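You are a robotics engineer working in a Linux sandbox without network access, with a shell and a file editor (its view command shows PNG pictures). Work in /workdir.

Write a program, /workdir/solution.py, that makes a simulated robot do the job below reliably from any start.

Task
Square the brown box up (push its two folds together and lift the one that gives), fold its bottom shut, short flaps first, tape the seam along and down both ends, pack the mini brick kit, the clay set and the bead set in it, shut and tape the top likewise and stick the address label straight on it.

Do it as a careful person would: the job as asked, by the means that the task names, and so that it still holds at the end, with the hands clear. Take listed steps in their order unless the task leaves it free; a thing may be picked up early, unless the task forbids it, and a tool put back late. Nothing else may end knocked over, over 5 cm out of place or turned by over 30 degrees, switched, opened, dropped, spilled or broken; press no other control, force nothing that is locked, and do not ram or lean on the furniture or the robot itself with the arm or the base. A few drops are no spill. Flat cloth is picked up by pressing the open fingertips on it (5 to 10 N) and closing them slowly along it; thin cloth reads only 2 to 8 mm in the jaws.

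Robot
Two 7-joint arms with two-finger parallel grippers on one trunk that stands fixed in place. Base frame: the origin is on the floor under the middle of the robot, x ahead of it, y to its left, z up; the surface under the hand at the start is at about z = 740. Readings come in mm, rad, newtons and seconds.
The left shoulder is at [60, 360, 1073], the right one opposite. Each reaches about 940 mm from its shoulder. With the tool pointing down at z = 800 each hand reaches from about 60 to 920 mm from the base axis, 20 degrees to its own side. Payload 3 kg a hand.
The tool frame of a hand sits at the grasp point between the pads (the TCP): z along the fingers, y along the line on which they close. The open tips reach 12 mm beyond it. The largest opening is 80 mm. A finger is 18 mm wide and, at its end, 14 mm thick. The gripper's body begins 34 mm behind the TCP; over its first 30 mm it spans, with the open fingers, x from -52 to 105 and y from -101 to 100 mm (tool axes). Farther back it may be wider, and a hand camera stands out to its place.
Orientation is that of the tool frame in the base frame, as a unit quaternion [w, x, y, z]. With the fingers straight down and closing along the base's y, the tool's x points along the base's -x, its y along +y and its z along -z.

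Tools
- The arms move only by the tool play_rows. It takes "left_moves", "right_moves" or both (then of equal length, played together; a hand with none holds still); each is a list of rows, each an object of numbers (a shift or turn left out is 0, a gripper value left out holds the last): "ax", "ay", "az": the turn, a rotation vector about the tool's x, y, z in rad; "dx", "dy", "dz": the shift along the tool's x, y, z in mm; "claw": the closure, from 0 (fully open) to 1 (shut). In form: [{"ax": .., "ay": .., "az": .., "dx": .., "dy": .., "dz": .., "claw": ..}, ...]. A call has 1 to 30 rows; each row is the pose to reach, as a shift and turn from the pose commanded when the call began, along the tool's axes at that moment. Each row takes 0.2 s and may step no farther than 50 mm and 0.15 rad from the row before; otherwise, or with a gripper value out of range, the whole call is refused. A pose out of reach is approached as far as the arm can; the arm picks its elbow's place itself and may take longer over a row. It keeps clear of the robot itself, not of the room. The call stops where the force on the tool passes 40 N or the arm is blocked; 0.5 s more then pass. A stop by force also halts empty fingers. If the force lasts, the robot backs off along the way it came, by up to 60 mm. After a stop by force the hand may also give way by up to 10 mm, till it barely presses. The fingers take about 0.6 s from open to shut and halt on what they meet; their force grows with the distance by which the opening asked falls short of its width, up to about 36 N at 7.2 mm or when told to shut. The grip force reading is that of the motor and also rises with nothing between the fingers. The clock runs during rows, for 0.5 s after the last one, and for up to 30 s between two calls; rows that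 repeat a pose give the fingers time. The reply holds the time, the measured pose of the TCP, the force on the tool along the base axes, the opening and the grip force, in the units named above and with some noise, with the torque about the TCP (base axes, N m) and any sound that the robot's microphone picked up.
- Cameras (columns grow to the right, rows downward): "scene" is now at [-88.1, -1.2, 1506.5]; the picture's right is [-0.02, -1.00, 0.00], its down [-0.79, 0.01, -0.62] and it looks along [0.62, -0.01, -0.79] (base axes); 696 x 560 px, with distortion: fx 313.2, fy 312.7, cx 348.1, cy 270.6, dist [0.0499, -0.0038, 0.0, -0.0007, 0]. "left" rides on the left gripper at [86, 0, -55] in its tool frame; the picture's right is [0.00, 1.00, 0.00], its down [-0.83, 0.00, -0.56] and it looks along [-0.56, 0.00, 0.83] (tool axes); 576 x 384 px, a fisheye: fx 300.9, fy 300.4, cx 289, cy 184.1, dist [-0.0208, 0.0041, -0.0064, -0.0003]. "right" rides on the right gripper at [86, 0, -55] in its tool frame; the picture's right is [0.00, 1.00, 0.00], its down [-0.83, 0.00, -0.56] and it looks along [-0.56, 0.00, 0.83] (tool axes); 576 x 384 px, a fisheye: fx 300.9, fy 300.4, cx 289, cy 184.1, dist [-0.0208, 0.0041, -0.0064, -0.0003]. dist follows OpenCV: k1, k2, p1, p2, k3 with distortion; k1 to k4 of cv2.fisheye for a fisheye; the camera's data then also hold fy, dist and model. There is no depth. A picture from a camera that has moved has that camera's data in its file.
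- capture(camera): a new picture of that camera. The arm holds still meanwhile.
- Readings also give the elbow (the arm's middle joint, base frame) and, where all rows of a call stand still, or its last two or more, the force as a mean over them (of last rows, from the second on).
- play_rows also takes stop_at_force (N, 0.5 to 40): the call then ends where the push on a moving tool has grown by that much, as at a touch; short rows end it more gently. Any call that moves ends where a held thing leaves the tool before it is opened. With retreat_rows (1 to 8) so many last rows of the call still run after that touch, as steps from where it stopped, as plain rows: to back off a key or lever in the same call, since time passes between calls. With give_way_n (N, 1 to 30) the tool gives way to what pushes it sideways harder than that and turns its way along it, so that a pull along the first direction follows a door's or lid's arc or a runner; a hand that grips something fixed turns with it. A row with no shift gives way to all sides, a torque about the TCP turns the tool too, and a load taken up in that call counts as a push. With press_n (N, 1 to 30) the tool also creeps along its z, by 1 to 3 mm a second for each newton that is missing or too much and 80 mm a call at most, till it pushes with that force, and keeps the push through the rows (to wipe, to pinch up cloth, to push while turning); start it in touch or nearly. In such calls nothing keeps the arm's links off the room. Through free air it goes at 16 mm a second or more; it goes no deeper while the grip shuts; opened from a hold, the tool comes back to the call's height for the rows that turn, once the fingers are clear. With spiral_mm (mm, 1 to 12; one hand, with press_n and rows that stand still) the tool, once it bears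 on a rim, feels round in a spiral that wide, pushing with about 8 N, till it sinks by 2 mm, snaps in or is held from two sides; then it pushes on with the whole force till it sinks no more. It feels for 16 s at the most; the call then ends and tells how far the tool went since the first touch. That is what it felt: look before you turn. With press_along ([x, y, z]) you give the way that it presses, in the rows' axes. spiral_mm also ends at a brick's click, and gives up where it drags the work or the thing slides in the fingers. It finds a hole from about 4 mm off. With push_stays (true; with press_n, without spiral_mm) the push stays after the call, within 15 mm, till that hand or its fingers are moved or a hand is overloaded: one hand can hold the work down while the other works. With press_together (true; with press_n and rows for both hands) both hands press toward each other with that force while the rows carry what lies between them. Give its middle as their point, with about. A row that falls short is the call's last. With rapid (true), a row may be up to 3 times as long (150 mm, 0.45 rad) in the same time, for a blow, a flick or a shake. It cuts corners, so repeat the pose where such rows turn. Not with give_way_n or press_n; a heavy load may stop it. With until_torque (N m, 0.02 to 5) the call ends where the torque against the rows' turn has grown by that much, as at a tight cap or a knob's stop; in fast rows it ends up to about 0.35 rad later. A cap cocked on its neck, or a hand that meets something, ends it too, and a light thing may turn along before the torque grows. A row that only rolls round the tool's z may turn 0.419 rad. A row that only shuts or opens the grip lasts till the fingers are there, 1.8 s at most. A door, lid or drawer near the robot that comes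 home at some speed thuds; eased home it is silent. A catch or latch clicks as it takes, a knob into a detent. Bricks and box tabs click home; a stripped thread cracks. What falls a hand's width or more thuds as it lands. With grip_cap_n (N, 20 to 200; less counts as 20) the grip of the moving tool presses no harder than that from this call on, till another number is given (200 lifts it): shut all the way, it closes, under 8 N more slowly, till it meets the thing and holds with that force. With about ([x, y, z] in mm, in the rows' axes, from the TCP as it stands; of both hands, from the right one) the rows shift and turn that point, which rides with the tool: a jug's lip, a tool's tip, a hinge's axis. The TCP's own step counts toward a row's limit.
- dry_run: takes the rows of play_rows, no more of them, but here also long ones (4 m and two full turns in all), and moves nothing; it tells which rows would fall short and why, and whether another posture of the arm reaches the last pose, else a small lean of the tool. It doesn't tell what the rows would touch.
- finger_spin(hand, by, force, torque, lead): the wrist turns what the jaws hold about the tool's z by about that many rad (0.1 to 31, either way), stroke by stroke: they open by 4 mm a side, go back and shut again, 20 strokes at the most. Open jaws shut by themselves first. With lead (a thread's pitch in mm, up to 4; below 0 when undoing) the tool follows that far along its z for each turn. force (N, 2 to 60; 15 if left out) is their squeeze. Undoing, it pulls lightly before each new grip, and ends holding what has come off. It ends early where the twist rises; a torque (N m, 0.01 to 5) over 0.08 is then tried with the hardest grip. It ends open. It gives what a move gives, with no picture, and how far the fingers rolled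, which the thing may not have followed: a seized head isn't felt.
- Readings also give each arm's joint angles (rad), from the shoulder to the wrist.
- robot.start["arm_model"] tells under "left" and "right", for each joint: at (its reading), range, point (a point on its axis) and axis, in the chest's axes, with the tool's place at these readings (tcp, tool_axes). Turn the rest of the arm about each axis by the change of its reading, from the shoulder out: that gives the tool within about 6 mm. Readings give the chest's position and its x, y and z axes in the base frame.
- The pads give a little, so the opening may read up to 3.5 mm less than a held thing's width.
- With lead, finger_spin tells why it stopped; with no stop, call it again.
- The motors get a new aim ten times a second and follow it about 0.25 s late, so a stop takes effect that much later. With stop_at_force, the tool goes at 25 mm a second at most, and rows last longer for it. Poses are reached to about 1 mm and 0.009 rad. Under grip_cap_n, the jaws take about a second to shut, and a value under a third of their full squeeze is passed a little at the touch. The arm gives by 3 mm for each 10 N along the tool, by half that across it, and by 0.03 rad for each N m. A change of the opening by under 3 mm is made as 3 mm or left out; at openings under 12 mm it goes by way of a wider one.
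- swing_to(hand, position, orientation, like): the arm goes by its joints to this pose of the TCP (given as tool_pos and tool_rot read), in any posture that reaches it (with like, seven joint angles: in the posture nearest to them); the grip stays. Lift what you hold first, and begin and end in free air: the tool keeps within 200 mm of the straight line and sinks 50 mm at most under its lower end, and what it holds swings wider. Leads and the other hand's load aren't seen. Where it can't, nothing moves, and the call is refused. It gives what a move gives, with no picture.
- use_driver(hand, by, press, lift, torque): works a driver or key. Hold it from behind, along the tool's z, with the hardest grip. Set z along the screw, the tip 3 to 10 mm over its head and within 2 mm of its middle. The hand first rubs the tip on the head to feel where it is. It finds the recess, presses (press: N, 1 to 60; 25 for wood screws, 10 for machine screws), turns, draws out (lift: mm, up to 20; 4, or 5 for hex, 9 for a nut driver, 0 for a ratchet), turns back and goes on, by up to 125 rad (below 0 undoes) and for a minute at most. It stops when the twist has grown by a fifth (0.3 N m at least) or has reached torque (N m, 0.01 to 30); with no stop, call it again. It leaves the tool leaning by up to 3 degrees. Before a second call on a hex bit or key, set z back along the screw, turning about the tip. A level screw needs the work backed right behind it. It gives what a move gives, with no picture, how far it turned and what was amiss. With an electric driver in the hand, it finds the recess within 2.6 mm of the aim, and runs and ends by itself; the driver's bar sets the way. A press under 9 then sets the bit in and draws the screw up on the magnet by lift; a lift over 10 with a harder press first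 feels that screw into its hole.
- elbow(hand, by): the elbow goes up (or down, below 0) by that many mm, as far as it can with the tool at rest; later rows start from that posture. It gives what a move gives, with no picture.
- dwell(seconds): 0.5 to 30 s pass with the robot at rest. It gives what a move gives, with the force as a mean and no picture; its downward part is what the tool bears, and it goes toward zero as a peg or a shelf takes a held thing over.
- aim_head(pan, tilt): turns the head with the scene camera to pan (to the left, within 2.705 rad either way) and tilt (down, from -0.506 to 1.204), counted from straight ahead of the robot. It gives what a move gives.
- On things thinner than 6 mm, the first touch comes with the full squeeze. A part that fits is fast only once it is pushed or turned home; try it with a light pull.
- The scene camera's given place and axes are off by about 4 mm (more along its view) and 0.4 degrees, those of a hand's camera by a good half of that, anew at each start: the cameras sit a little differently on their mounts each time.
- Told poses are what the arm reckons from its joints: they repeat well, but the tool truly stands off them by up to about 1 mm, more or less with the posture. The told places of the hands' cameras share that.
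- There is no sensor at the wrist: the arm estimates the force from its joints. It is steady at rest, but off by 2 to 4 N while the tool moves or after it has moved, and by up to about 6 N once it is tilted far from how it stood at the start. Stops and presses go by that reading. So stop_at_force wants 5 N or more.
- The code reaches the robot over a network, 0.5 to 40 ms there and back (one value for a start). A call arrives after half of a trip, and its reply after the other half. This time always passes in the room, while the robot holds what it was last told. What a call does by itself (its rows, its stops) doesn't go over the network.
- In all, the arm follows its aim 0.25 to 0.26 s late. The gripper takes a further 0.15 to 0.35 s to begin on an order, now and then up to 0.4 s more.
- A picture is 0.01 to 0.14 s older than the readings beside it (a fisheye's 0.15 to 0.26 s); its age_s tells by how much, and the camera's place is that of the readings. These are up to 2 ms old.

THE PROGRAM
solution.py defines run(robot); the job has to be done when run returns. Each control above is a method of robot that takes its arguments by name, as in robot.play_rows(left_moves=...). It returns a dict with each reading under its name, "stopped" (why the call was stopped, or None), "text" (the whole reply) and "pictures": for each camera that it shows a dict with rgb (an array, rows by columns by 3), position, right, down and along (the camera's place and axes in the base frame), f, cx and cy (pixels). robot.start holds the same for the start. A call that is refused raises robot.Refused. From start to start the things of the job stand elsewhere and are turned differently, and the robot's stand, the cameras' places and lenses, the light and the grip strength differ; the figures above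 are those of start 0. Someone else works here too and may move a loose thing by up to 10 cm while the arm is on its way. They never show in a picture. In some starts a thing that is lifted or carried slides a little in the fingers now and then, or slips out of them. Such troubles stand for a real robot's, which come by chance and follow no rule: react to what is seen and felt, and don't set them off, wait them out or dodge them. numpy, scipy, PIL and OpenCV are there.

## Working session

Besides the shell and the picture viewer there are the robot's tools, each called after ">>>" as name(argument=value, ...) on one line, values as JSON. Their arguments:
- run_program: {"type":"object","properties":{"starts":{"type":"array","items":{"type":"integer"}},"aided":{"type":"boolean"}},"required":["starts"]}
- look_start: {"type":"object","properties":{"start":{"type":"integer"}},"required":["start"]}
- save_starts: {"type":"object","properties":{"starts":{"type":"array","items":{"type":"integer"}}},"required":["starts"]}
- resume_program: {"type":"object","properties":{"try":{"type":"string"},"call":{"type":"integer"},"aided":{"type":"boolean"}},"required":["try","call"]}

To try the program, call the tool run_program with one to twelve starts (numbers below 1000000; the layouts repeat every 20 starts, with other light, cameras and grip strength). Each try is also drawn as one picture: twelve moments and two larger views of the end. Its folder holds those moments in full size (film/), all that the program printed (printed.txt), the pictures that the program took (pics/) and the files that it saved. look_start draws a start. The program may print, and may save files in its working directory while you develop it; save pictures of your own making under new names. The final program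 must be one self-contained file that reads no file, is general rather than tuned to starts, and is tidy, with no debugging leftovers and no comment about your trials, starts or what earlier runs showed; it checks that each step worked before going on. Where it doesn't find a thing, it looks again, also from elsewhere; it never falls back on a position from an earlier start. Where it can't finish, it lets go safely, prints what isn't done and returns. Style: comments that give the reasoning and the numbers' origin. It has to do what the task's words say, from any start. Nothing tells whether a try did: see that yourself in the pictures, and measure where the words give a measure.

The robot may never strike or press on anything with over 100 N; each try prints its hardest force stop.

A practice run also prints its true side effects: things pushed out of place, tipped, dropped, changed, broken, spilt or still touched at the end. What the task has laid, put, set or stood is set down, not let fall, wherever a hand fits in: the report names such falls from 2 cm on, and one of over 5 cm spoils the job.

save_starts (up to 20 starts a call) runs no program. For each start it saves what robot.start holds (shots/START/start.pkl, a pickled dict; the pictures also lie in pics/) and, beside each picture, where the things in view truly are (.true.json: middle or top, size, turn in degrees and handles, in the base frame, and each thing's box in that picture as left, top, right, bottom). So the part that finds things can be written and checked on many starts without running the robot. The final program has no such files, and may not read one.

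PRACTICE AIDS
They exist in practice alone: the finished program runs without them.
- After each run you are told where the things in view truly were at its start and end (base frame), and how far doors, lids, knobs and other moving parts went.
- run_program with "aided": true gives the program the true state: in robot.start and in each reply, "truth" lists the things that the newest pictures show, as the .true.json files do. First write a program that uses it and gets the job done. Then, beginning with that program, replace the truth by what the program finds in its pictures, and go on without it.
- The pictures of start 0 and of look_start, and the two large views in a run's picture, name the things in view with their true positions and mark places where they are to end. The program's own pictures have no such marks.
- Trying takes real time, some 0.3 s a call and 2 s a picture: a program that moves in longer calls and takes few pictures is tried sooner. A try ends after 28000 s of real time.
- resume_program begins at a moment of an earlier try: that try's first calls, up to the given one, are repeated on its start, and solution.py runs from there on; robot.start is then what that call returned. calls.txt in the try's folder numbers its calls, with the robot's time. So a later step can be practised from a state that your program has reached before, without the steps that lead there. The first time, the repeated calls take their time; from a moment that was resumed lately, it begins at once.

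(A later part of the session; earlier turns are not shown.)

View /workdir/m.png

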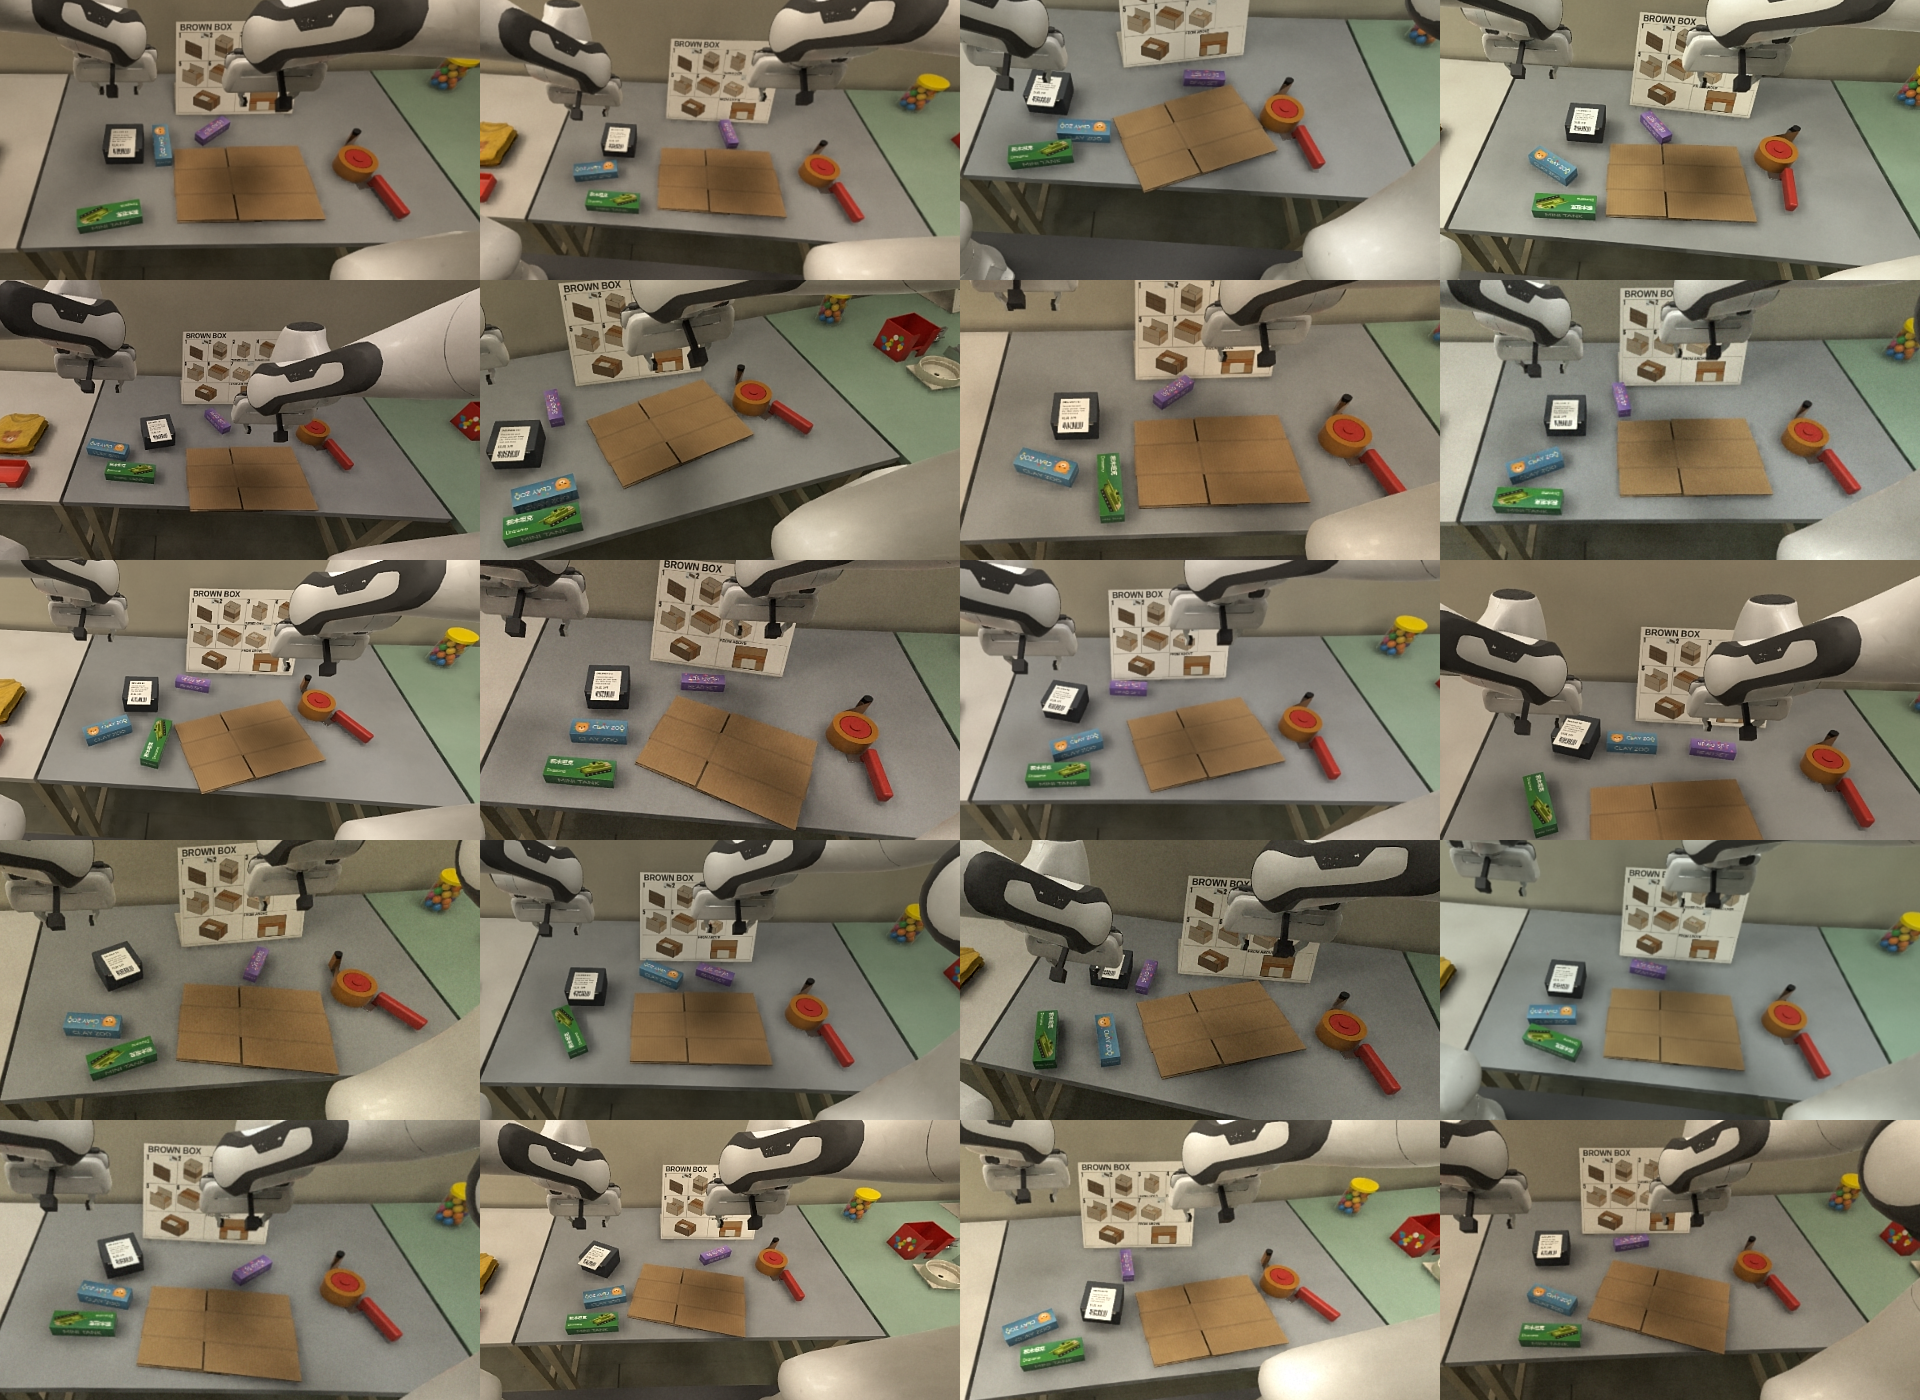

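```bash
mkdir -p /workdir/dev && cd /workdir && cat > dev/base0.py <<'EOF'
import math, time
import numpy as np, cv2
from scipy.spatial.transform import Rotation as Rot
def unit(v):
    v=np.asarray(v,float); return v/np.linalg.norm(v)
def q2R(q): return Rot.from_quat([q[1],q[2],q[3],q[0]]).as_matrix()
def R2q(R):
    q=Rot.from_matrix(R).as_quat(); return [float(q[3]),float(q[0]),float(q[1]),float(q[2])]
def frame(z,x):
    z=unit(z); x=np.asarray(x,float); x=unit(x-z*(x@z)); return np.column_stack([x,np.cross(z,x),z])
def Rz(a): return Rot.from_rotvec([0,0,a]).as_matrix()
DOWN=frame([0,0,-1],[-1,0,0])
CAMP=np.array([86,0,-55.]); CAMR=np.column_stack([[0,1,0],unit([-.8269,0,-.5624]),unit([-.5624,0,.8269])])
def lookpose(eye,target,up):
    along=unit(np.array(target,float)-eye); down=-np.asarray(up,float); down=unit(down-along*(down@along))
    C=np.column_stack([np.cross(down,along),down,along]); R=C@CAMR.T
    return np.array(eye,float)-R@CAMP,R
class B:
    def __init__(s,robot):
        s.r=robot; s.last=robot.start; s.n=0
    def pose(s,h): return np.array(s.last[h+'_tool_pos']),q2R(s.last[h+'_tool_rot'])
    def go(s,h,p,R,claw=None,**kw):
        for it in range(4):
            p0,R0=s.pose(h); d=R0.T@(np.array(p)-p0); w=Rot.from_matrix(R0.T@R).as_rotvec()
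            n=max(1,math.ceil(np.linalg.norm(d)/45),math.ceil(np.linalg.norm(w)/.13))
            rows=[]
            for i in range(1,min(n,30)+1):
                f=i/n; row=dict(zip(('dx','dy','dz','ax','ay','az'),map(float,np.r_[d*f,w*f])))
                if claw is not None: row['claw']=claw
                rows.append(row)
            s.last=s.r.play_rows(**{h+'_moves':rows},**kw)
            if n<=30: break
        p1,R1=s.pose(h)
        print(h,'err',np.round(p1-p,1),round(Rot.from_matrix(R1.T@R).magnitude(),3),s.last['stopped'],list(s.last.get('pictures',{})))
        return s.last
    def swing(s,h,p,R,**kw):
        try:
            s.last=s.r.swing_to(hand=h,position=[float(x) for x in p],orientation=R2q(R),**kw); print(s.last['text'][:200])
        except s.r.Refused as e: print('refused',e)
    def cap(s,c):
        r=s.r.capture(camera=c); return r['pictures'][c]
EOF
cat dev/base0.py > solution.py; cat >> solution.py <<'EOF'
def run(robot):
    b=B(robot)
    b.go('left',[500,300,1050],DOWN)
    print(b.last['text']); print(b.last.keys())
    for eye,tg in [([560,-260,1010],[860,-260,880]),([690,-150,1000],[870,-150,930]),([690,-370,1000],[870,-370,930]),([670,-150,930],[840,-150,820]),([670,-370,930],[840,-370,820])]:
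        p,R=lookpose(np.array(eye),tg,[0,0,-1])
        print(p,R)
        b.go('right',p,R); b.cap('right')
    b.go('right',[450,-260,1000],DOWN)
    for eye,tg in [([400,-600,1000],[480,-600,760]),([480,-600,930],[560,-600,760])]:
        p,R=lookpose(np.array(eye),tg,[-1,0,0])
        b.go('right',p,R); b.cap('right')
    b.cap('scene')
    p,R=lookpose(np.array([400,120,950]),[560,120,800],[0,0,-1])
    b.go('left',p,R); b.cap('left')
    print(robot.dry_run(left_moves=[dict(dz=100,dx=-700)]))
EOF
```

```text
(no output)
```

>>> run_program(starts=[7], aided=true)

```text
start 7: the program ran to its end; ended at 20 s after 20 calls; force stops 0; side effects: none; picture: runs/003_start7/film.png
truly, at the start (base frame, mm): brown box middle [470.0, -155.0, 742.0], turned -90.0 degrees; mini brick kit middle [314.0, 197.0, 760.0], turned 87.0 degrees; brown box inside top [425.0, -155.0, 828.0], turned -90.0 degrees; clay set middle [426.0, 196.0, 760.0], turned -67.0 degrees; bead set middle [692.0, -53.0, 757.0], turned 8.0 degrees; address label middle [570.0, 120.0, 815.0], turned -90.0 degrees; label feeder middle [596.0, 120.0, 777.0], turned -90.0 degrees; brown box back top flap middle [564.0, -325.0, 752.0], turned to 0.0 degrees (shut 90.0, open 0.0); brown box front top flap middle [564.0, -155.0, 742.0], turned to 0.0 degrees (shut 90.0, open 0.0); brown box left top flap middle [560.0, -120.0, 749.0], turned to 0.0 degrees (shut 90.0, open 0.0); brown box back wall middle [470.0, -325.0, 752.0], turned to 178.0 degrees (shut 90.0, open 0.0); brown box left wall middle [470.0, -120.0, 749.0], turned to 2.0 degrees (shut 90.0, open 0.0); brown box back bottom flap middle [376.0, -325.0, 752.0], turned to 0.0 degrees (shut 90.0, open 0.0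); brown box front bottom flap middle [376.0, -155.0, 742.0], turned to 0.0 degrees (shut 90.0, open 0.0); brown box left bottom flap middle [380.0, -120.0, 749.0], turned to 0.0 degrees (shut 90.0, open 0.0); box leaflet middle [869.0, -260.0, 873.0], turned -90.0 degrees
truly, at the end (base frame, mm): brown box middle [470.0, -155.0, 742.0], turned -90.0 degrees; mini brick kit middle [314.0, 197.0, 760.0], turned 87.0 degrees; brown box inside top [425.0, -155.0, 828.0], turned -90.0 degrees; clay set middle [426.0, 196.0, 760.0], turned -67.0 degrees; bead set middle [692.0, -53.0, 757.0], turned 8.0 degrees; address label middle [570.0, 120.0, 815.0], turned -90.0 degrees; red tape gun middle [479.0, -596.0, 769.0], turned 10.0 degrees; label feeder middle [596.0, 120.0, 777.0], turned -90.0 degrees; brown box right top flap middle [560.0, -360.0, 745.0], turned to -0.0 degrees (shut 90.0, open 0.0); brown box right wall middle [470.0, -360.0, 745.0], turned to 2.0 degrees (shut 90.0, open 0.0); brown box left wall middle [470.0, -120.0, 749.0], turned to 2.0 degrees (shut 90.0, open 0.0); brown box back top flap middle [564.0, -325.0, 752.0], turned to 0.0 degrees (shut 90.0, open 0.0); brown box left top flap middle [560.0, -120.0, 749.0], turned to 0.0 degrees (shut 90.0, open 0.0); brown box back wall middle [470.0, -325.0, 752.0], turned to 178.0 degrees (shut 90.0, open 0.0); brown box left bottom flap middle [380.0, -120.0, 749.0], turned to 0.0 degrees (shut 90.0, open 0.0); brown box right bottom flap middle [380.0, -360.0, 745.0], turned to -0.0 degrees (shut 90.0, open 0.0)
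truly, parts that move: brown box back top flap turns from 90 (shut) to 0 (open) degrees: 0 at the start, 0 to 0 on the way, 0 at the end; brown box front top flap turns from 90 (shut) to 0 (open) degrees: 0 at the start, 0 to 0 on the way, 0 at the end; brown box left top flap turns from 90 (shut) to 0 (open) degrees: 0 at the start, 0 to 0 on the way, 0 at the end; brown box back wall turns from 90 (shut) to 0 (open) degrees: 178 at the start, 178 to 178 on the way, 178 at the end; brown box left wall turns from 90 (shut) to 0 (open) degrees: 2 at the start, 2 to 2 on the way, 2 at the end; brown box back bottom flap turns from 90 (shut) to 0 (open) degrees: 0 at the start, 0 to 0 on the way, 0 at the end; brown box front bottom flap turns from 90 (shut) to 0 (open) degrees: 0 at the start, 0 to 0 on the way, 0 at the end; brown box left bottom flap turns from 90 (shut) to 0 (open) degrees: 0 at the start, 0 to 0 on the way, 0 at the end
425.0, -155.0, 828.0], 'size': [228.0, 158.0], 'yaw': -90.0}, {'name': 'clay set', 'centre': [426.0, 196.0, 760.0], 'size': [150.0, 52.0, 40.0], 'yaw': -67.0, 'tilt': 0, 'foot_top_z': [740.0, 780.0]}, {'name': 'bead set', 'centre': [692.0, -53.0, 757.0], 'size': [130.0, 40.0, 34.0], 'yaw': 8.0, 'tilt': 0, 'foot_top_z': [740.0, 774.0]}, {'name': 'address label', 'centre': [570.0, 120.0, 815.0], 'size': [76.0, 114.0, 0.0], 'yaw': -90.0, 'tilt': 0, 'foot_top_z': [814.0, 816.0]}, {'name': 'red tape gun', 'centre': [479.0, -596.0, 769.0], 'size': [307.0, 125.0, 58.0], 'yaw': 10.0, 'tilt': 0, 'foot_top_z': [740.0, 798.0], 'handles': [[390.0, -629.0, 769.0]]}, {'name': 'label feeder', 'centre': [596.0, 120.0, 777.0], 'size': [120.0, 118.0, 75.0], 'yaw': -90.0, 'tilt': 0, 'foot_top_z': [740.0, 815.0]}, {'name': 'brown box right top flap', 'centre':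 [560.0, -360.0, 745.0], 'handles': [[595.0, -360.0, 745.0]], 'moves': 'turns', 'axis': [0.0, -1.0, 0.03], 'pivot': [517.0, -360.0, 745.0], 'now': -0.0, 'shut_open': [90.0, 0.0]}, {'name': 'brown box right wall', 'centre': [470.0, -360.0, 745.0], 'moves': 'turns', 'axis': [-1.0, 0.0, 0.0], 'pivot': [470.0, -275.0, 743.0], 'now': 2.0, 'shut_open': [90.0, 0.0]}, {'name': 'brown box left wall', 'centre': [470.0, -120.0, 749.0], 'moves': 'turns', 'axis': [-1.0, 0.0, 0.0], 'pivot': [470.0, -205.0, 750.0], 'now': 2.0, 'shut_open': [90.0, 0.0]}, {'name': 'brown box back top flap', 'centre': [564.0, -325.0, 752.0], 'handles': [[599.0, -325.0, 752.0]], 'moves': 'turns', 'axis': [0.0, 1.0, 0.0], 'pivot': [521.0, -325.0, 752.0], 'now': 0.0, 'shut_open': [90.0, 0.0]}, {'name': 'brown box left top flap', 'centre': [560.0, -120.0, 749.0], 'handles': [[595.0, -120.0, 749.0]], 'moves': 'turns', 'axis': [0.0, 1.0, -0.03], 'pivot': [517.0, -120.0, 749.0], 'now': 0.0, 'shut_open': [90.0, 0.0]}, {'name': 'brown box back wall', 'centre': [470.0, -325.0, 752.0], 'moves': 'turns', 'axis': [-1.0, 0.0, 0.0], 'pivot': [470.0, -445.0, 750.0], 'now': 178.0, 'shut_open': [90.0, 0.0]}, {'name': 'brown box left bottom flap', 'centre': [380.0, -120.0, 749.0], 'handles': [[345.0, -147.0, 750.0]], 'moves': 'turns', 'axis': [0.0, -1.0, 0.03], 'pivot': [423.0, -120.0, 749.0], 'now': 0.0, 'shut_open': [90.0, 0.0]}, {'name': 'brown box right bottom flap', 'centre': [380.0, -360.0, 745.0], 'handles': [[345.0, -333.0, 744.0]], 'moves': 'turns', 'axis': [0.0, 1.0, -0.03], 'pivot': [423.0, -360.0, 745.0], 'now': -0.0, 'shut_open': [90.0, 0.0]}], 'pictures': {}}
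```

```bash
cd /workdir; ls runs/003_start7 runs/003_start7/*/; cut -c1-400 runs/003_start7/printed.txt; cat runs/003_start7/calls.txt | cut -c1-200
```

```text
runs/003_start7:
calls.txt
film
film.png
pics
printed.txt
solution.py

runs/003_start7/film/:
00_0s.png
01_0s.png
02_6s.png
03_6s.png
04_6s.png
05_14s.png
06_14s.png
07_19s.png
08_19s.png
09_19s.png
10_20s.png
11_20s.png

runs/003_start7/pics/:
000_left.json
000_left.png
000_right.json
000_right.png
000_scene.json
000_scene.png
003_right.json
003_right.png
005_right.json
005_right.png
008_right.json
008_right.png
010_right.json
010_right.png
012_right.json
012_right.png
016_right.json
016_right.png
018_right.json
018_right.png
019_scene.json
019_scene.png
021_left.json
021_left.png
left err [ 0.1 -0.4 -1. ] 0.004 None []
clock: 1.3
left_tool_pos: [500.1, 299.6, 1049.0]
left_tool_rot: [0.001, 0.0, 1.0, -0.002]
left_ft_force: [-1.6, 0.5, 0.8]
left_wrist_torque: [-0.05, -0.14, -0.05]
left_grip_width: 80.1
left_finger_force: 0.2
left_joint angles: [0.19, -0.286, -0.054, 2.443, -0.014, 0.983, 0.147]
left_elbow: [51.0, 366.1, 1399.2]
right_tool_pos: [572.4, -225.9, 1024.3]
right_tool_rot: [-0.001, 0.0, 1.0, 0.0]
right_ft_force: [-0.5, -1.6, -0.9]
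right_wrist_torque: [0.12, -0.04, -0.04]
right_grip_width: 80.1
right_finger_force: 0.0
right_joint angles: [0.183, -0.002, 0.073, 2.197, 0.0, 0.949, 0.257]
right_elbow: [139.0, -338.9, 1389.1]
left joints allow a turn about the tool's z of: [4.538, -1.92]
chest position: [0.2, -0.3, 1072.8]
chest axes: [[1.0, 0.0001, -0.0003], [-0.0001, 1.0, 0.0002], [0.0003, -0.0002, 1.0]]
head pan, tilt: [-0.007, 0.922]
dict_keys(['stopped', 'text', 'clock', 'left_tool_pos', 'left_tool_rot', 'left_ft_force', 'left_wrist_torque', 'left_grip_width', 'left_finger_force', 'left_joint angles', 'left_elbow', 'right_tool_pos', 'right_tool_rot', 'right_ft_force', 'right_wrist_torque', 'right_grip_width', 'right_finger_force', 'right_joint angles', 'right_elbow', "left joints allow a turn about the tool's z of", 'chest po
[ 662.08232876 -260.         1009.55485454] [[-0.84479064  0.          0.53509697]
 [ 0.          1.          0.        ]
 [-0.53509697  0.         -0.84479064]]
right err [-0.8  1.   0.3] 0.006 None []
[ 792.02548884 -150.         1003.4350584 ] [[-0.82384261  0.          0.56681863]
 [ 0.          1.          0.        ]
 [-0.56681863  0.         -0.82384261]]
right err [ 0.1 -1.3  1.1] 0.007 None []
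[ 792.02548884 -370.         1003.4350584 ] [[-0.82384261  0.          0.56681863]
 [ 0.          1.          0.        ]
 [-0.56681863  0.         -0.82384261]]
right err [ 0.2  1.9 -1. ] 0.003 None []
[ 770.61592779 -150.          912.75369389] [[-0.92136231  0.          0.38870489]
 [ 0.          1.          0.        ]
 [-0.38870489  0.         -0.92136231]]
right err [ 0.4 -2.7  0.9] 0.007 None []
[ 770.61592779 -370.          912.75369389] [[-0.92136231  0.          0.38870489]
 [ 0.          1.          0.        ]
 [-0.38870489  0.         -0.92136231]]
right err [-1.2  3.1  0.1] 0.004 None []
right err [ 0.1 -0.9 -0.4] 0.007 None []
right err [0.5 0.3 1.9] 0.011 None []
right err [ 0.2 -0.1 -0.3] 0.006 None []
left err [ 0.3 -0.2 -0.2] 0.002 None []
{'stopped': None, 'text': 'left hand would fall short: row 1 (row 1: the arm is stretched; short by 330.0 mm and 0.0 rad; no clear posture reaches the last pose from here)', 'left hand would fall short': 'row 1 (row 1: the arm is stretched; short by 330.0 mm and 0.0 rad; no clear posture reaches the last pose from here)', 'truth': [{'name': 'brown box', 'centre': [470.0, -155.0, 742.0], 'size': [2
1 1.3 s play_rows
2 2.8 s play_rows
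3 2.9 s capture
4 4.2 s play_rows
5 4.2 s capture
6 6.4 s play_rows
7 6.5 s capture
8 8.9 s play_rows
9 8.9 s capture
10 11.2 s play_rows
11 11.2 s capture
12 14.1 s play_rows
13 16.9 s play_rows
14 16.9 s capture
15 18.8 s play_rows
16 18.8 s capture
17 18.8 s capture
18 20.4 s play_rows
19 20.4 s capture
20 20.5 s dry_run
```

View /workdir/runs/003_start7/film.png

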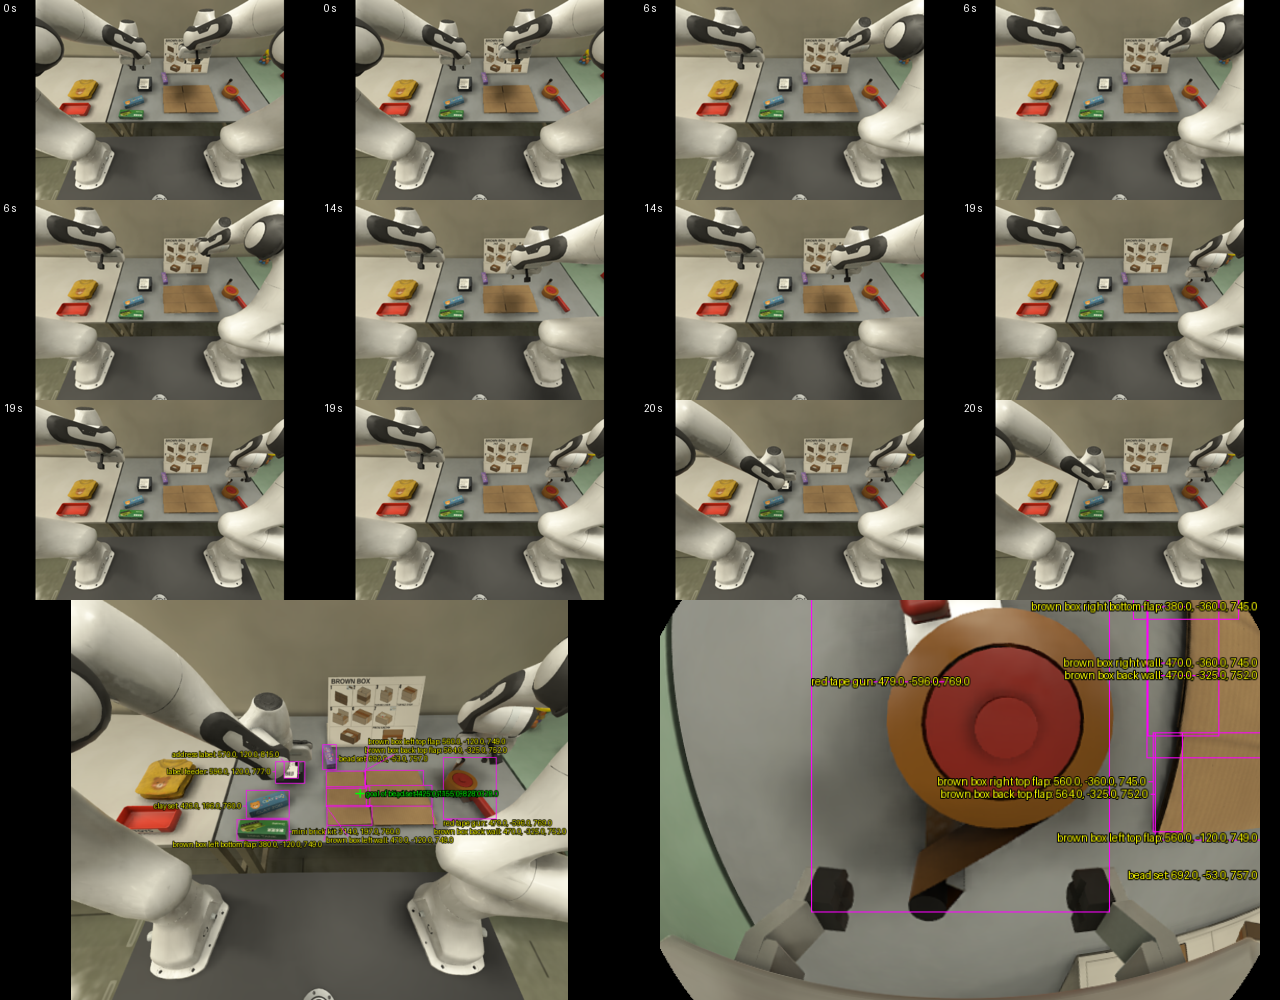

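```bash
cd /workdir; cat > dev/mont.py <<'EOF'
import sys,cv2,numpy as np
# mont.py out cols scale [rot] files...
out,cols,sc=sys.argv[1],int(sys.argv[2]),float(sys.argv[3]); fs=sys.argv[4:]
rot=fs[0]=='rot'
if rot: fs=fs[1:]
ims=[]
for f in fs:
    im=cv2.imread(f)
    if rot: im=im[::-1,::-1].copy()
    im=cv2.resize(im,None,fx=sc,fy=sc,interpolation=cv2.INTER_CUBIC if sc>1 else cv2.INTER_AREA)
    cv2.putText(im,f.split('/')[-1],(3,14),0,.5,(0,255,255),1); ims.append(im)
H=max(i.shape[0] for i in ims);W=max(i.shape[1] for i in ims)
ims=[np.pad(i,((0,H-i.shape[0]),(0,W-i.shape[1]),(0,0))) for i in ims]
while len(ims)%cols: ims.append(np.zeros_like(ims[0]))
cv2.imwrite(out,np.vstack([np.hstack(ims[i:i+cols]) for i in range(0,len(ims),cols)]))
EOF
P=runs/003_start7/pics; python3 dev/mont.py m.png 2 1.6 rot $P/005_right.png $P/008_right.png $P/010_right.png $P/012_right.png; python3 dev/mont.py m2.png 2 1.5 rot $P/003_right.png $P/016_right.png $P/018_right.png $P/021_left.png
```

```text
(no output)
```

View /workdir/m.png

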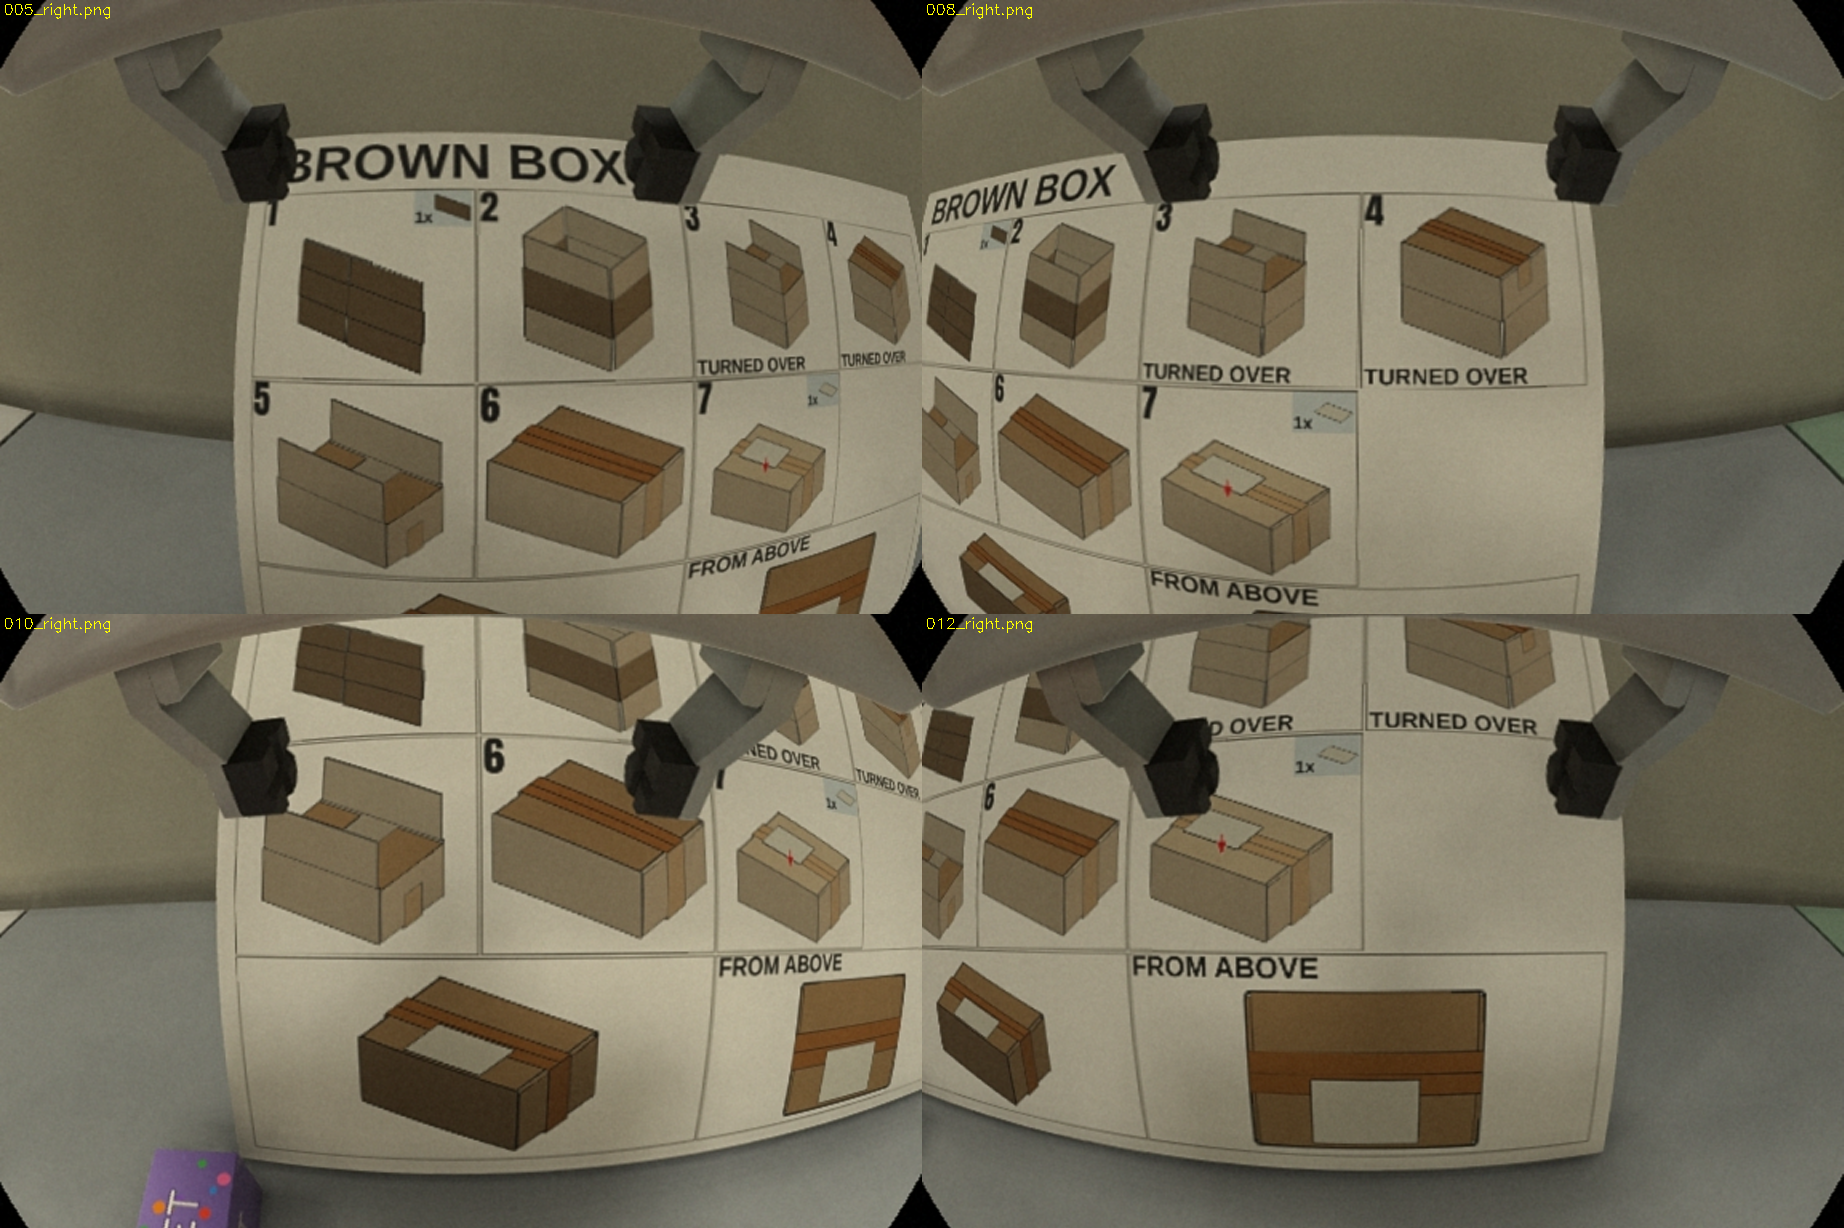

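View /workdir/m2.png

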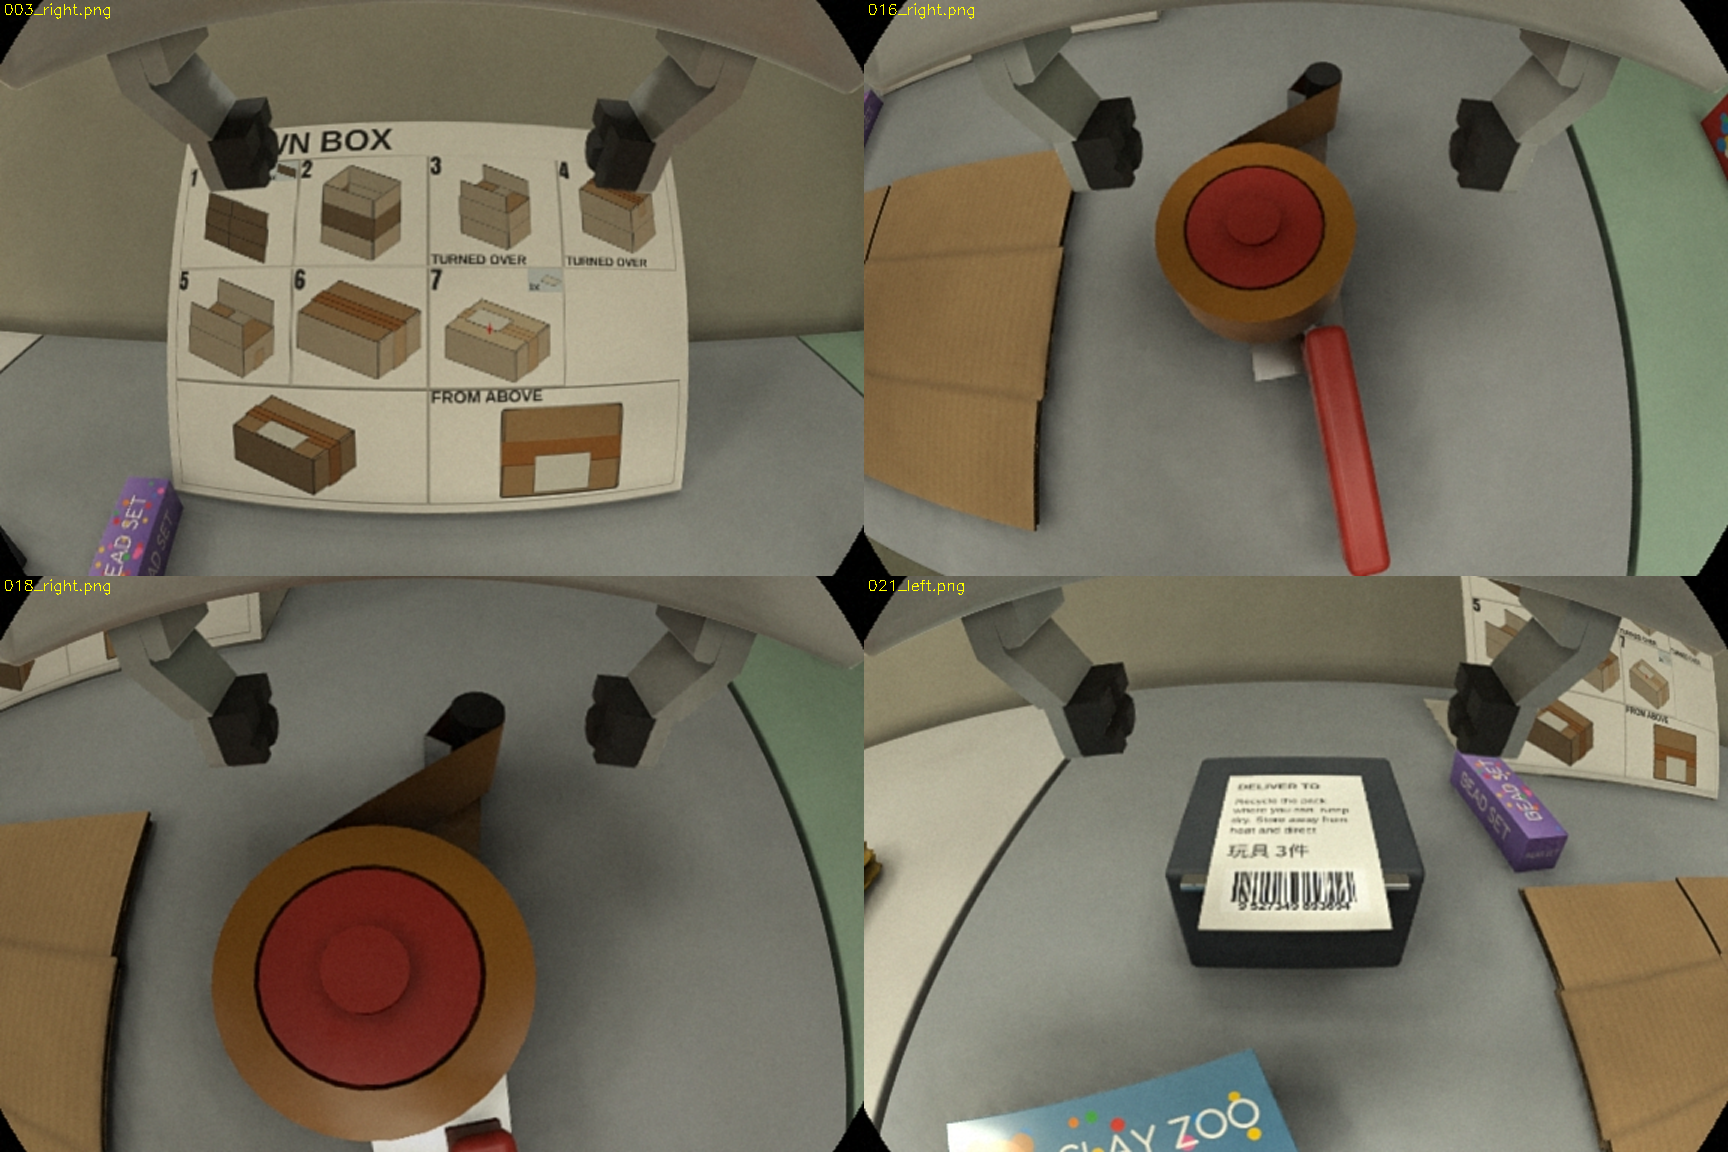

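```bash
cd /workdir && cat > dev/lib.py <<'EOF'
import math, time
import numpy as np, cv2
from scipy.spatial.transform import Rotation as Rot
np.set_printoptions(suppress=True,precision=1,linewidth=200)
rad=math.radians
X,Y,Z=np.eye(3)
def V(*a): return np.array(a,float)
def unit(v):
    v=np.asarray(v,float); return v/np.linalg.norm(v)
def q2R(q): return Rot.from_quat([q[1],q[2],q[3],q[0]]).as_matrix()
def R2q(R):
    q=Rot.from_matrix(R).as_quat(); return [float(q[3]),float(q[0]),float(q[1]),float(q[2])]
def frame(z,x):
    z=unit(z); x=np.asarray(x,float); x=unit(x-z*(x@z)); return np.column_stack([x,np.cross(z,x),z])
def turn(axis,deg): return Rot.from_rotvec(unit(axis)*rad(deg)).as_matrix()
def rotvec(R): return Rot.from_matrix(R).as_rotvec()
DOWN=frame([0,0,-1],[-1,0,0])
CAMP=np.array([86,0,-55.]); CAMR=np.column_stack([[0,1,0],unit([-.8269,0,-.5624]),unit([-.5624,0,.8269])])
def lookpose(eye,target,camside):
    eye=np.array(eye,float); along=unit(np.array(target,float)-eye); down=-np.asarray(camside,float); down=unit(down-along*(down@along))
    C=np.column_stack([np.cross(down,along),down,along]); R=C@CAMR.T
    return eye-R@CAMP,R
def project(pic,P):
    P=np.asarray(P,float); d=P-np.array(pic['position']); x,y,z=d@np.array(pic['right']),d@np.array(pic['down']),d@np.array(pic['along'])
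    k=pic['dist']
    if pic['model']=='fisheye':
        r=np.hypot(x,y)+1e-9; t=np.arctan2(r,z); t2=t*t; s=t*(1+t2*(k[0]+t2*(k[1]+t2*(k[2]+t2*k[3]))))/r; u,v=x*s,y*s
    else:
        z=np.maximum(z,1e-3); x,y=x/z,y/z; r2=x*x+y*y; s=1+r2*(k[0]+r2*(k[1]+r2*k[4]))
        u=x*s+2*k[2]*x*y+k[3]*(r2+2*x*x); v=y*s+k[2]*(r2+2*y*y)+2*k[3]*x*y
    return np.stack([pic['f']*u+pic['cx'],pic['fy']*v+pic['cy']],-1)
def rays(pic,uv):
    uv=np.asarray(uv,float).reshape(-1,2); k=np.array(pic['dist'],float)
    if pic['model']=='fisheye':
        u=(uv[:,0]-pic['cx'])/pic['f']; v=(uv[:,1]-pic['cy'])/pic['fy']; r=np.hypot(u,v)+1e-9; t=r.copy()
        for _ in range(8):
            t2=t*t; t=r/(1+t2*(k[0]+t2*(k[1]+t2*(k[2]+t2*k[3]))))
        d=np.stack([u/r*np.sin(t),v/r*np.sin(t),np.cos(t)],-1)
    else:
        K=np.array([[pic['f'],0,pic['cx']],[0,pic['fy'],pic['cy']],[0,0,1]]); n=cv2.undistortPoints(uv[:,None],K,k)[:,0]
        d=np.c_[n,np.ones(len(n))]; d/=np.linalg.norm(d,axis=1)[:,None]
    return d@np.array([pic['right'],pic['down'],pic['along']])
def between(a,b,step,dang):
    (p0,R0),(p1,R1)=a[:2],b[:2]; w=rotvec(R0.T@R1)
    n=max(1,math.ceil(np.linalg.norm(p1-p0)/step-1e-6),math.ceil(np.linalg.norm(w)/dang-1e-6))
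    return n,w
class Rig:
    def __init__(s,robot):
        s.r=robot; s.last=robot.start; s.cmd={h:s.pose(h) for h in('left','right')}; s.T={}; s.note(robot.start); s.calls=0
    def note(s,r):
        for t in r.get('truth',[]) or []: s.T[t['name']]=t
    def pose(s,h): return np.array(s.last[h+'_tool_pos']),q2R(s.last[h+'_tool_rot'])
    def force(s,h): return np.array(s.last[h+'_ft_force'])
    def width(s,h): return s.last[h+'_grip_width']
    def path(s,step=45,dang=.13,claws=None,**kw):
        """left=[(p,R),...], right=[...]: waypoints, matched one to one"""
        ways={h:[(np.array(w[0],float),w[1])+tuple(w[2:]) for w in kw.pop(h)] for h in('left','right') if h in kw}
        rows={h:[] for h in ways}; at={h:s.cmd[h] for h in ways}
        for i in range(len(next(iter(ways.values())))):
            seg={h:between(at[h],ways[h][i],step,dang) for h in ways}; n=max(v[0] for v in seg.values())
            for h in ways:
                w=ways[h][i]
                for j in range(1,n+1):
                    f=j/n; rows[h].append((at[h][0]+(w[0]-at[h][0])*f,at[h][1]@Rot.from_rotvec(seg[h][1]*f).as_matrix(),w[2] if len(w)>2 else None))
                at[h]=w
        N=len(next(iter(rows.values())))
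        for i in range(0,N,30):
            args={}
            for h in rows:
                p0,R0=s.cmd[h]; L=[]
                for p,R,c in rows[h][i:i+30]:
                    row=dict(zip(('dx','dy','dz','ax','ay','az'),map(float,np.r_[R0.T@(p-p0),rotvec(R0.T@R)])))
                    if c is not None: row['claw']=float(c)
                    L.append(row)
                args[h+'_moves']=L
            s.last=s.r.play_rows(**args,**kw); s.note(s.last); s.calls+=1
            odd=s.last['stopped'] or 'press_n' in kw or 'give_way_n' in kw
            for h in rows:
                s.cmd[h]=rows[h][i:i+30][-1][:2]; p,R=s.pose(h)
                if odd or np.linalg.norm(p-s.cmd[h][0])>14 or np.linalg.norm(rotvec(R.T@s.cmd[h][1]))>.12:
                    if not odd: print('   SHORT',h,p-s.cmd[h][0],np.linalg.norm(rotvec(R.T@s.cmd[h][1])),s.last[h+'_joint angles'])
                    s.cmd[h]=(p,R)
            ex=[l for l in s.last['text'].split('\n') if not l.startswith(('clock','left_','right_','chest','head','left joints','right joints','truth'))]
            if ex: print('   #',s.calls,ex)
            if s.last['stopped']: print('   stopped:',s.last['stopped']); break
        return s.last['stopped']
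    def go(s,h,p=None,R=None,claw=None,**kw):
        p=s.cmd[h][0] if p is None else p; R=s.cmd[h][1] if R is None else R
        return s.path(**{h:[(p,R,claw)]},**kw)
    def by(s,h,d,**kw): return s.go(h,s.cmd[h][0]+d,**kw)
    def grip(s,h,claw,**kw): return s.path(**{h:[s.cmd[h]+(claw,)]*2},**kw)
    def swing(s,h,p,R,**kw):
        try:
            s.last=s.r.swing_to(hand=h,position=[float(x) for x in p],orientation=R2q(R),**kw); s.note(s.last); s.cmd[h]=(np.array(p,float),R); s.calls+=1; return True
        except s.r.Refused as e: print('refused',e); return False
    def dwell(s,t): s.last=s.r.dwell(seconds=t); s.note(s.last); s.calls+=1
    def cap(s,c):
        r=s.r.capture(camera=c); s.note(r); s.calls+=1; return r['pictures'][c]
    def say(s,tag=''):
        o=f"[{s.calls}] t={s.last['clock']} {tag}"
        for h in('left','right'):
            p,R=s.pose(h); o+=f" | {h[0]} p{p} e{p-s.cmd[h][0]} F{s.force(h)} w{s.width(h)}"
        print(o)
        b=s.T.get('brown box')
        if b: print('      box',b['centre'],b['yaw'],b['tilt'],' '.join(f"{''.join(w[0] for w in n.split()[2:])}={t['now']:.0f}" for n,t in sorted(s.T.items()) if 'now' in t))
EOF
cat > dev/mk.sh <<'EOF'
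#!/bin/bash
cd /workdir; cat dev/lib.py "$@" > solution.py; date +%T
EOF
chmod +x dev/mk.sh
cat > dev/e1.py <<'EOF'
def run(robot):
    g=Rig(robot); G=V(479,-596,769); Rg=turn(Z,10); W=lambda x,y,z:G+Rg@V(x,y,z)
    g.go('left',[500,250,1050],DOWN)
    for eye,tg,cs in [(W(0,0,260),W(0,0,0),-X),(W(-90,0,160),W(-90,0,0),-X),(W(110,-20,140),W(110,-20,0),-X),(W(125,-40,120),W(125,-30,0),-X)]:
        p,R=lookpose(eye,tg,cs); g.go('right',p,R); g.say(); g.cap('right')
    g.go('right',W(100,0,200),turn(Z,-90)@DOWN)
    for eye,tg,cs in [(W(130,110,100),W(130,-20,0),Y),(W(0,170,100),W(0,0,0),Y)]:
        p,R=lookpose(eye,tg,cs); print(p); g.go('right',p+V(0,0,0),R); g.say(); g.cap('right')
    g.go('right',W(100,0,200),DOWN)
    g.go('right',W(100,0,200),turn(Z,90)@DOWN)
    for eye,tg,cs in [(W(130,-130,80),W(130,-20,0),-Y),(W(0,-180,90),W(0,0,0),-Y)]:
        p,R=lookpose(eye,tg,cs); print(p); g.go('right',p,R); g.say(); g.cap('right')
    g.go('right',W(150,-20,200),turn(Z,90)@DOWN)
    p,R=lookpose(W(220,-70,90),W(140,-20,0),V(1,-.6,0)); g.go('right',p+V(0,0,50),R); g.go('right',p,R); g.say(); g.cap('right')
    g.by('right',V(0,0,100))
    g.go('right',W(0,100,200),turn(Z,90)@DOWN)
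    p,R=lookpose(V(470,-530,800),V(470,-440,750),-Y); print(p)
EOF
dev/mk.sh dev/e1.py
```

```text
18:39:17
```

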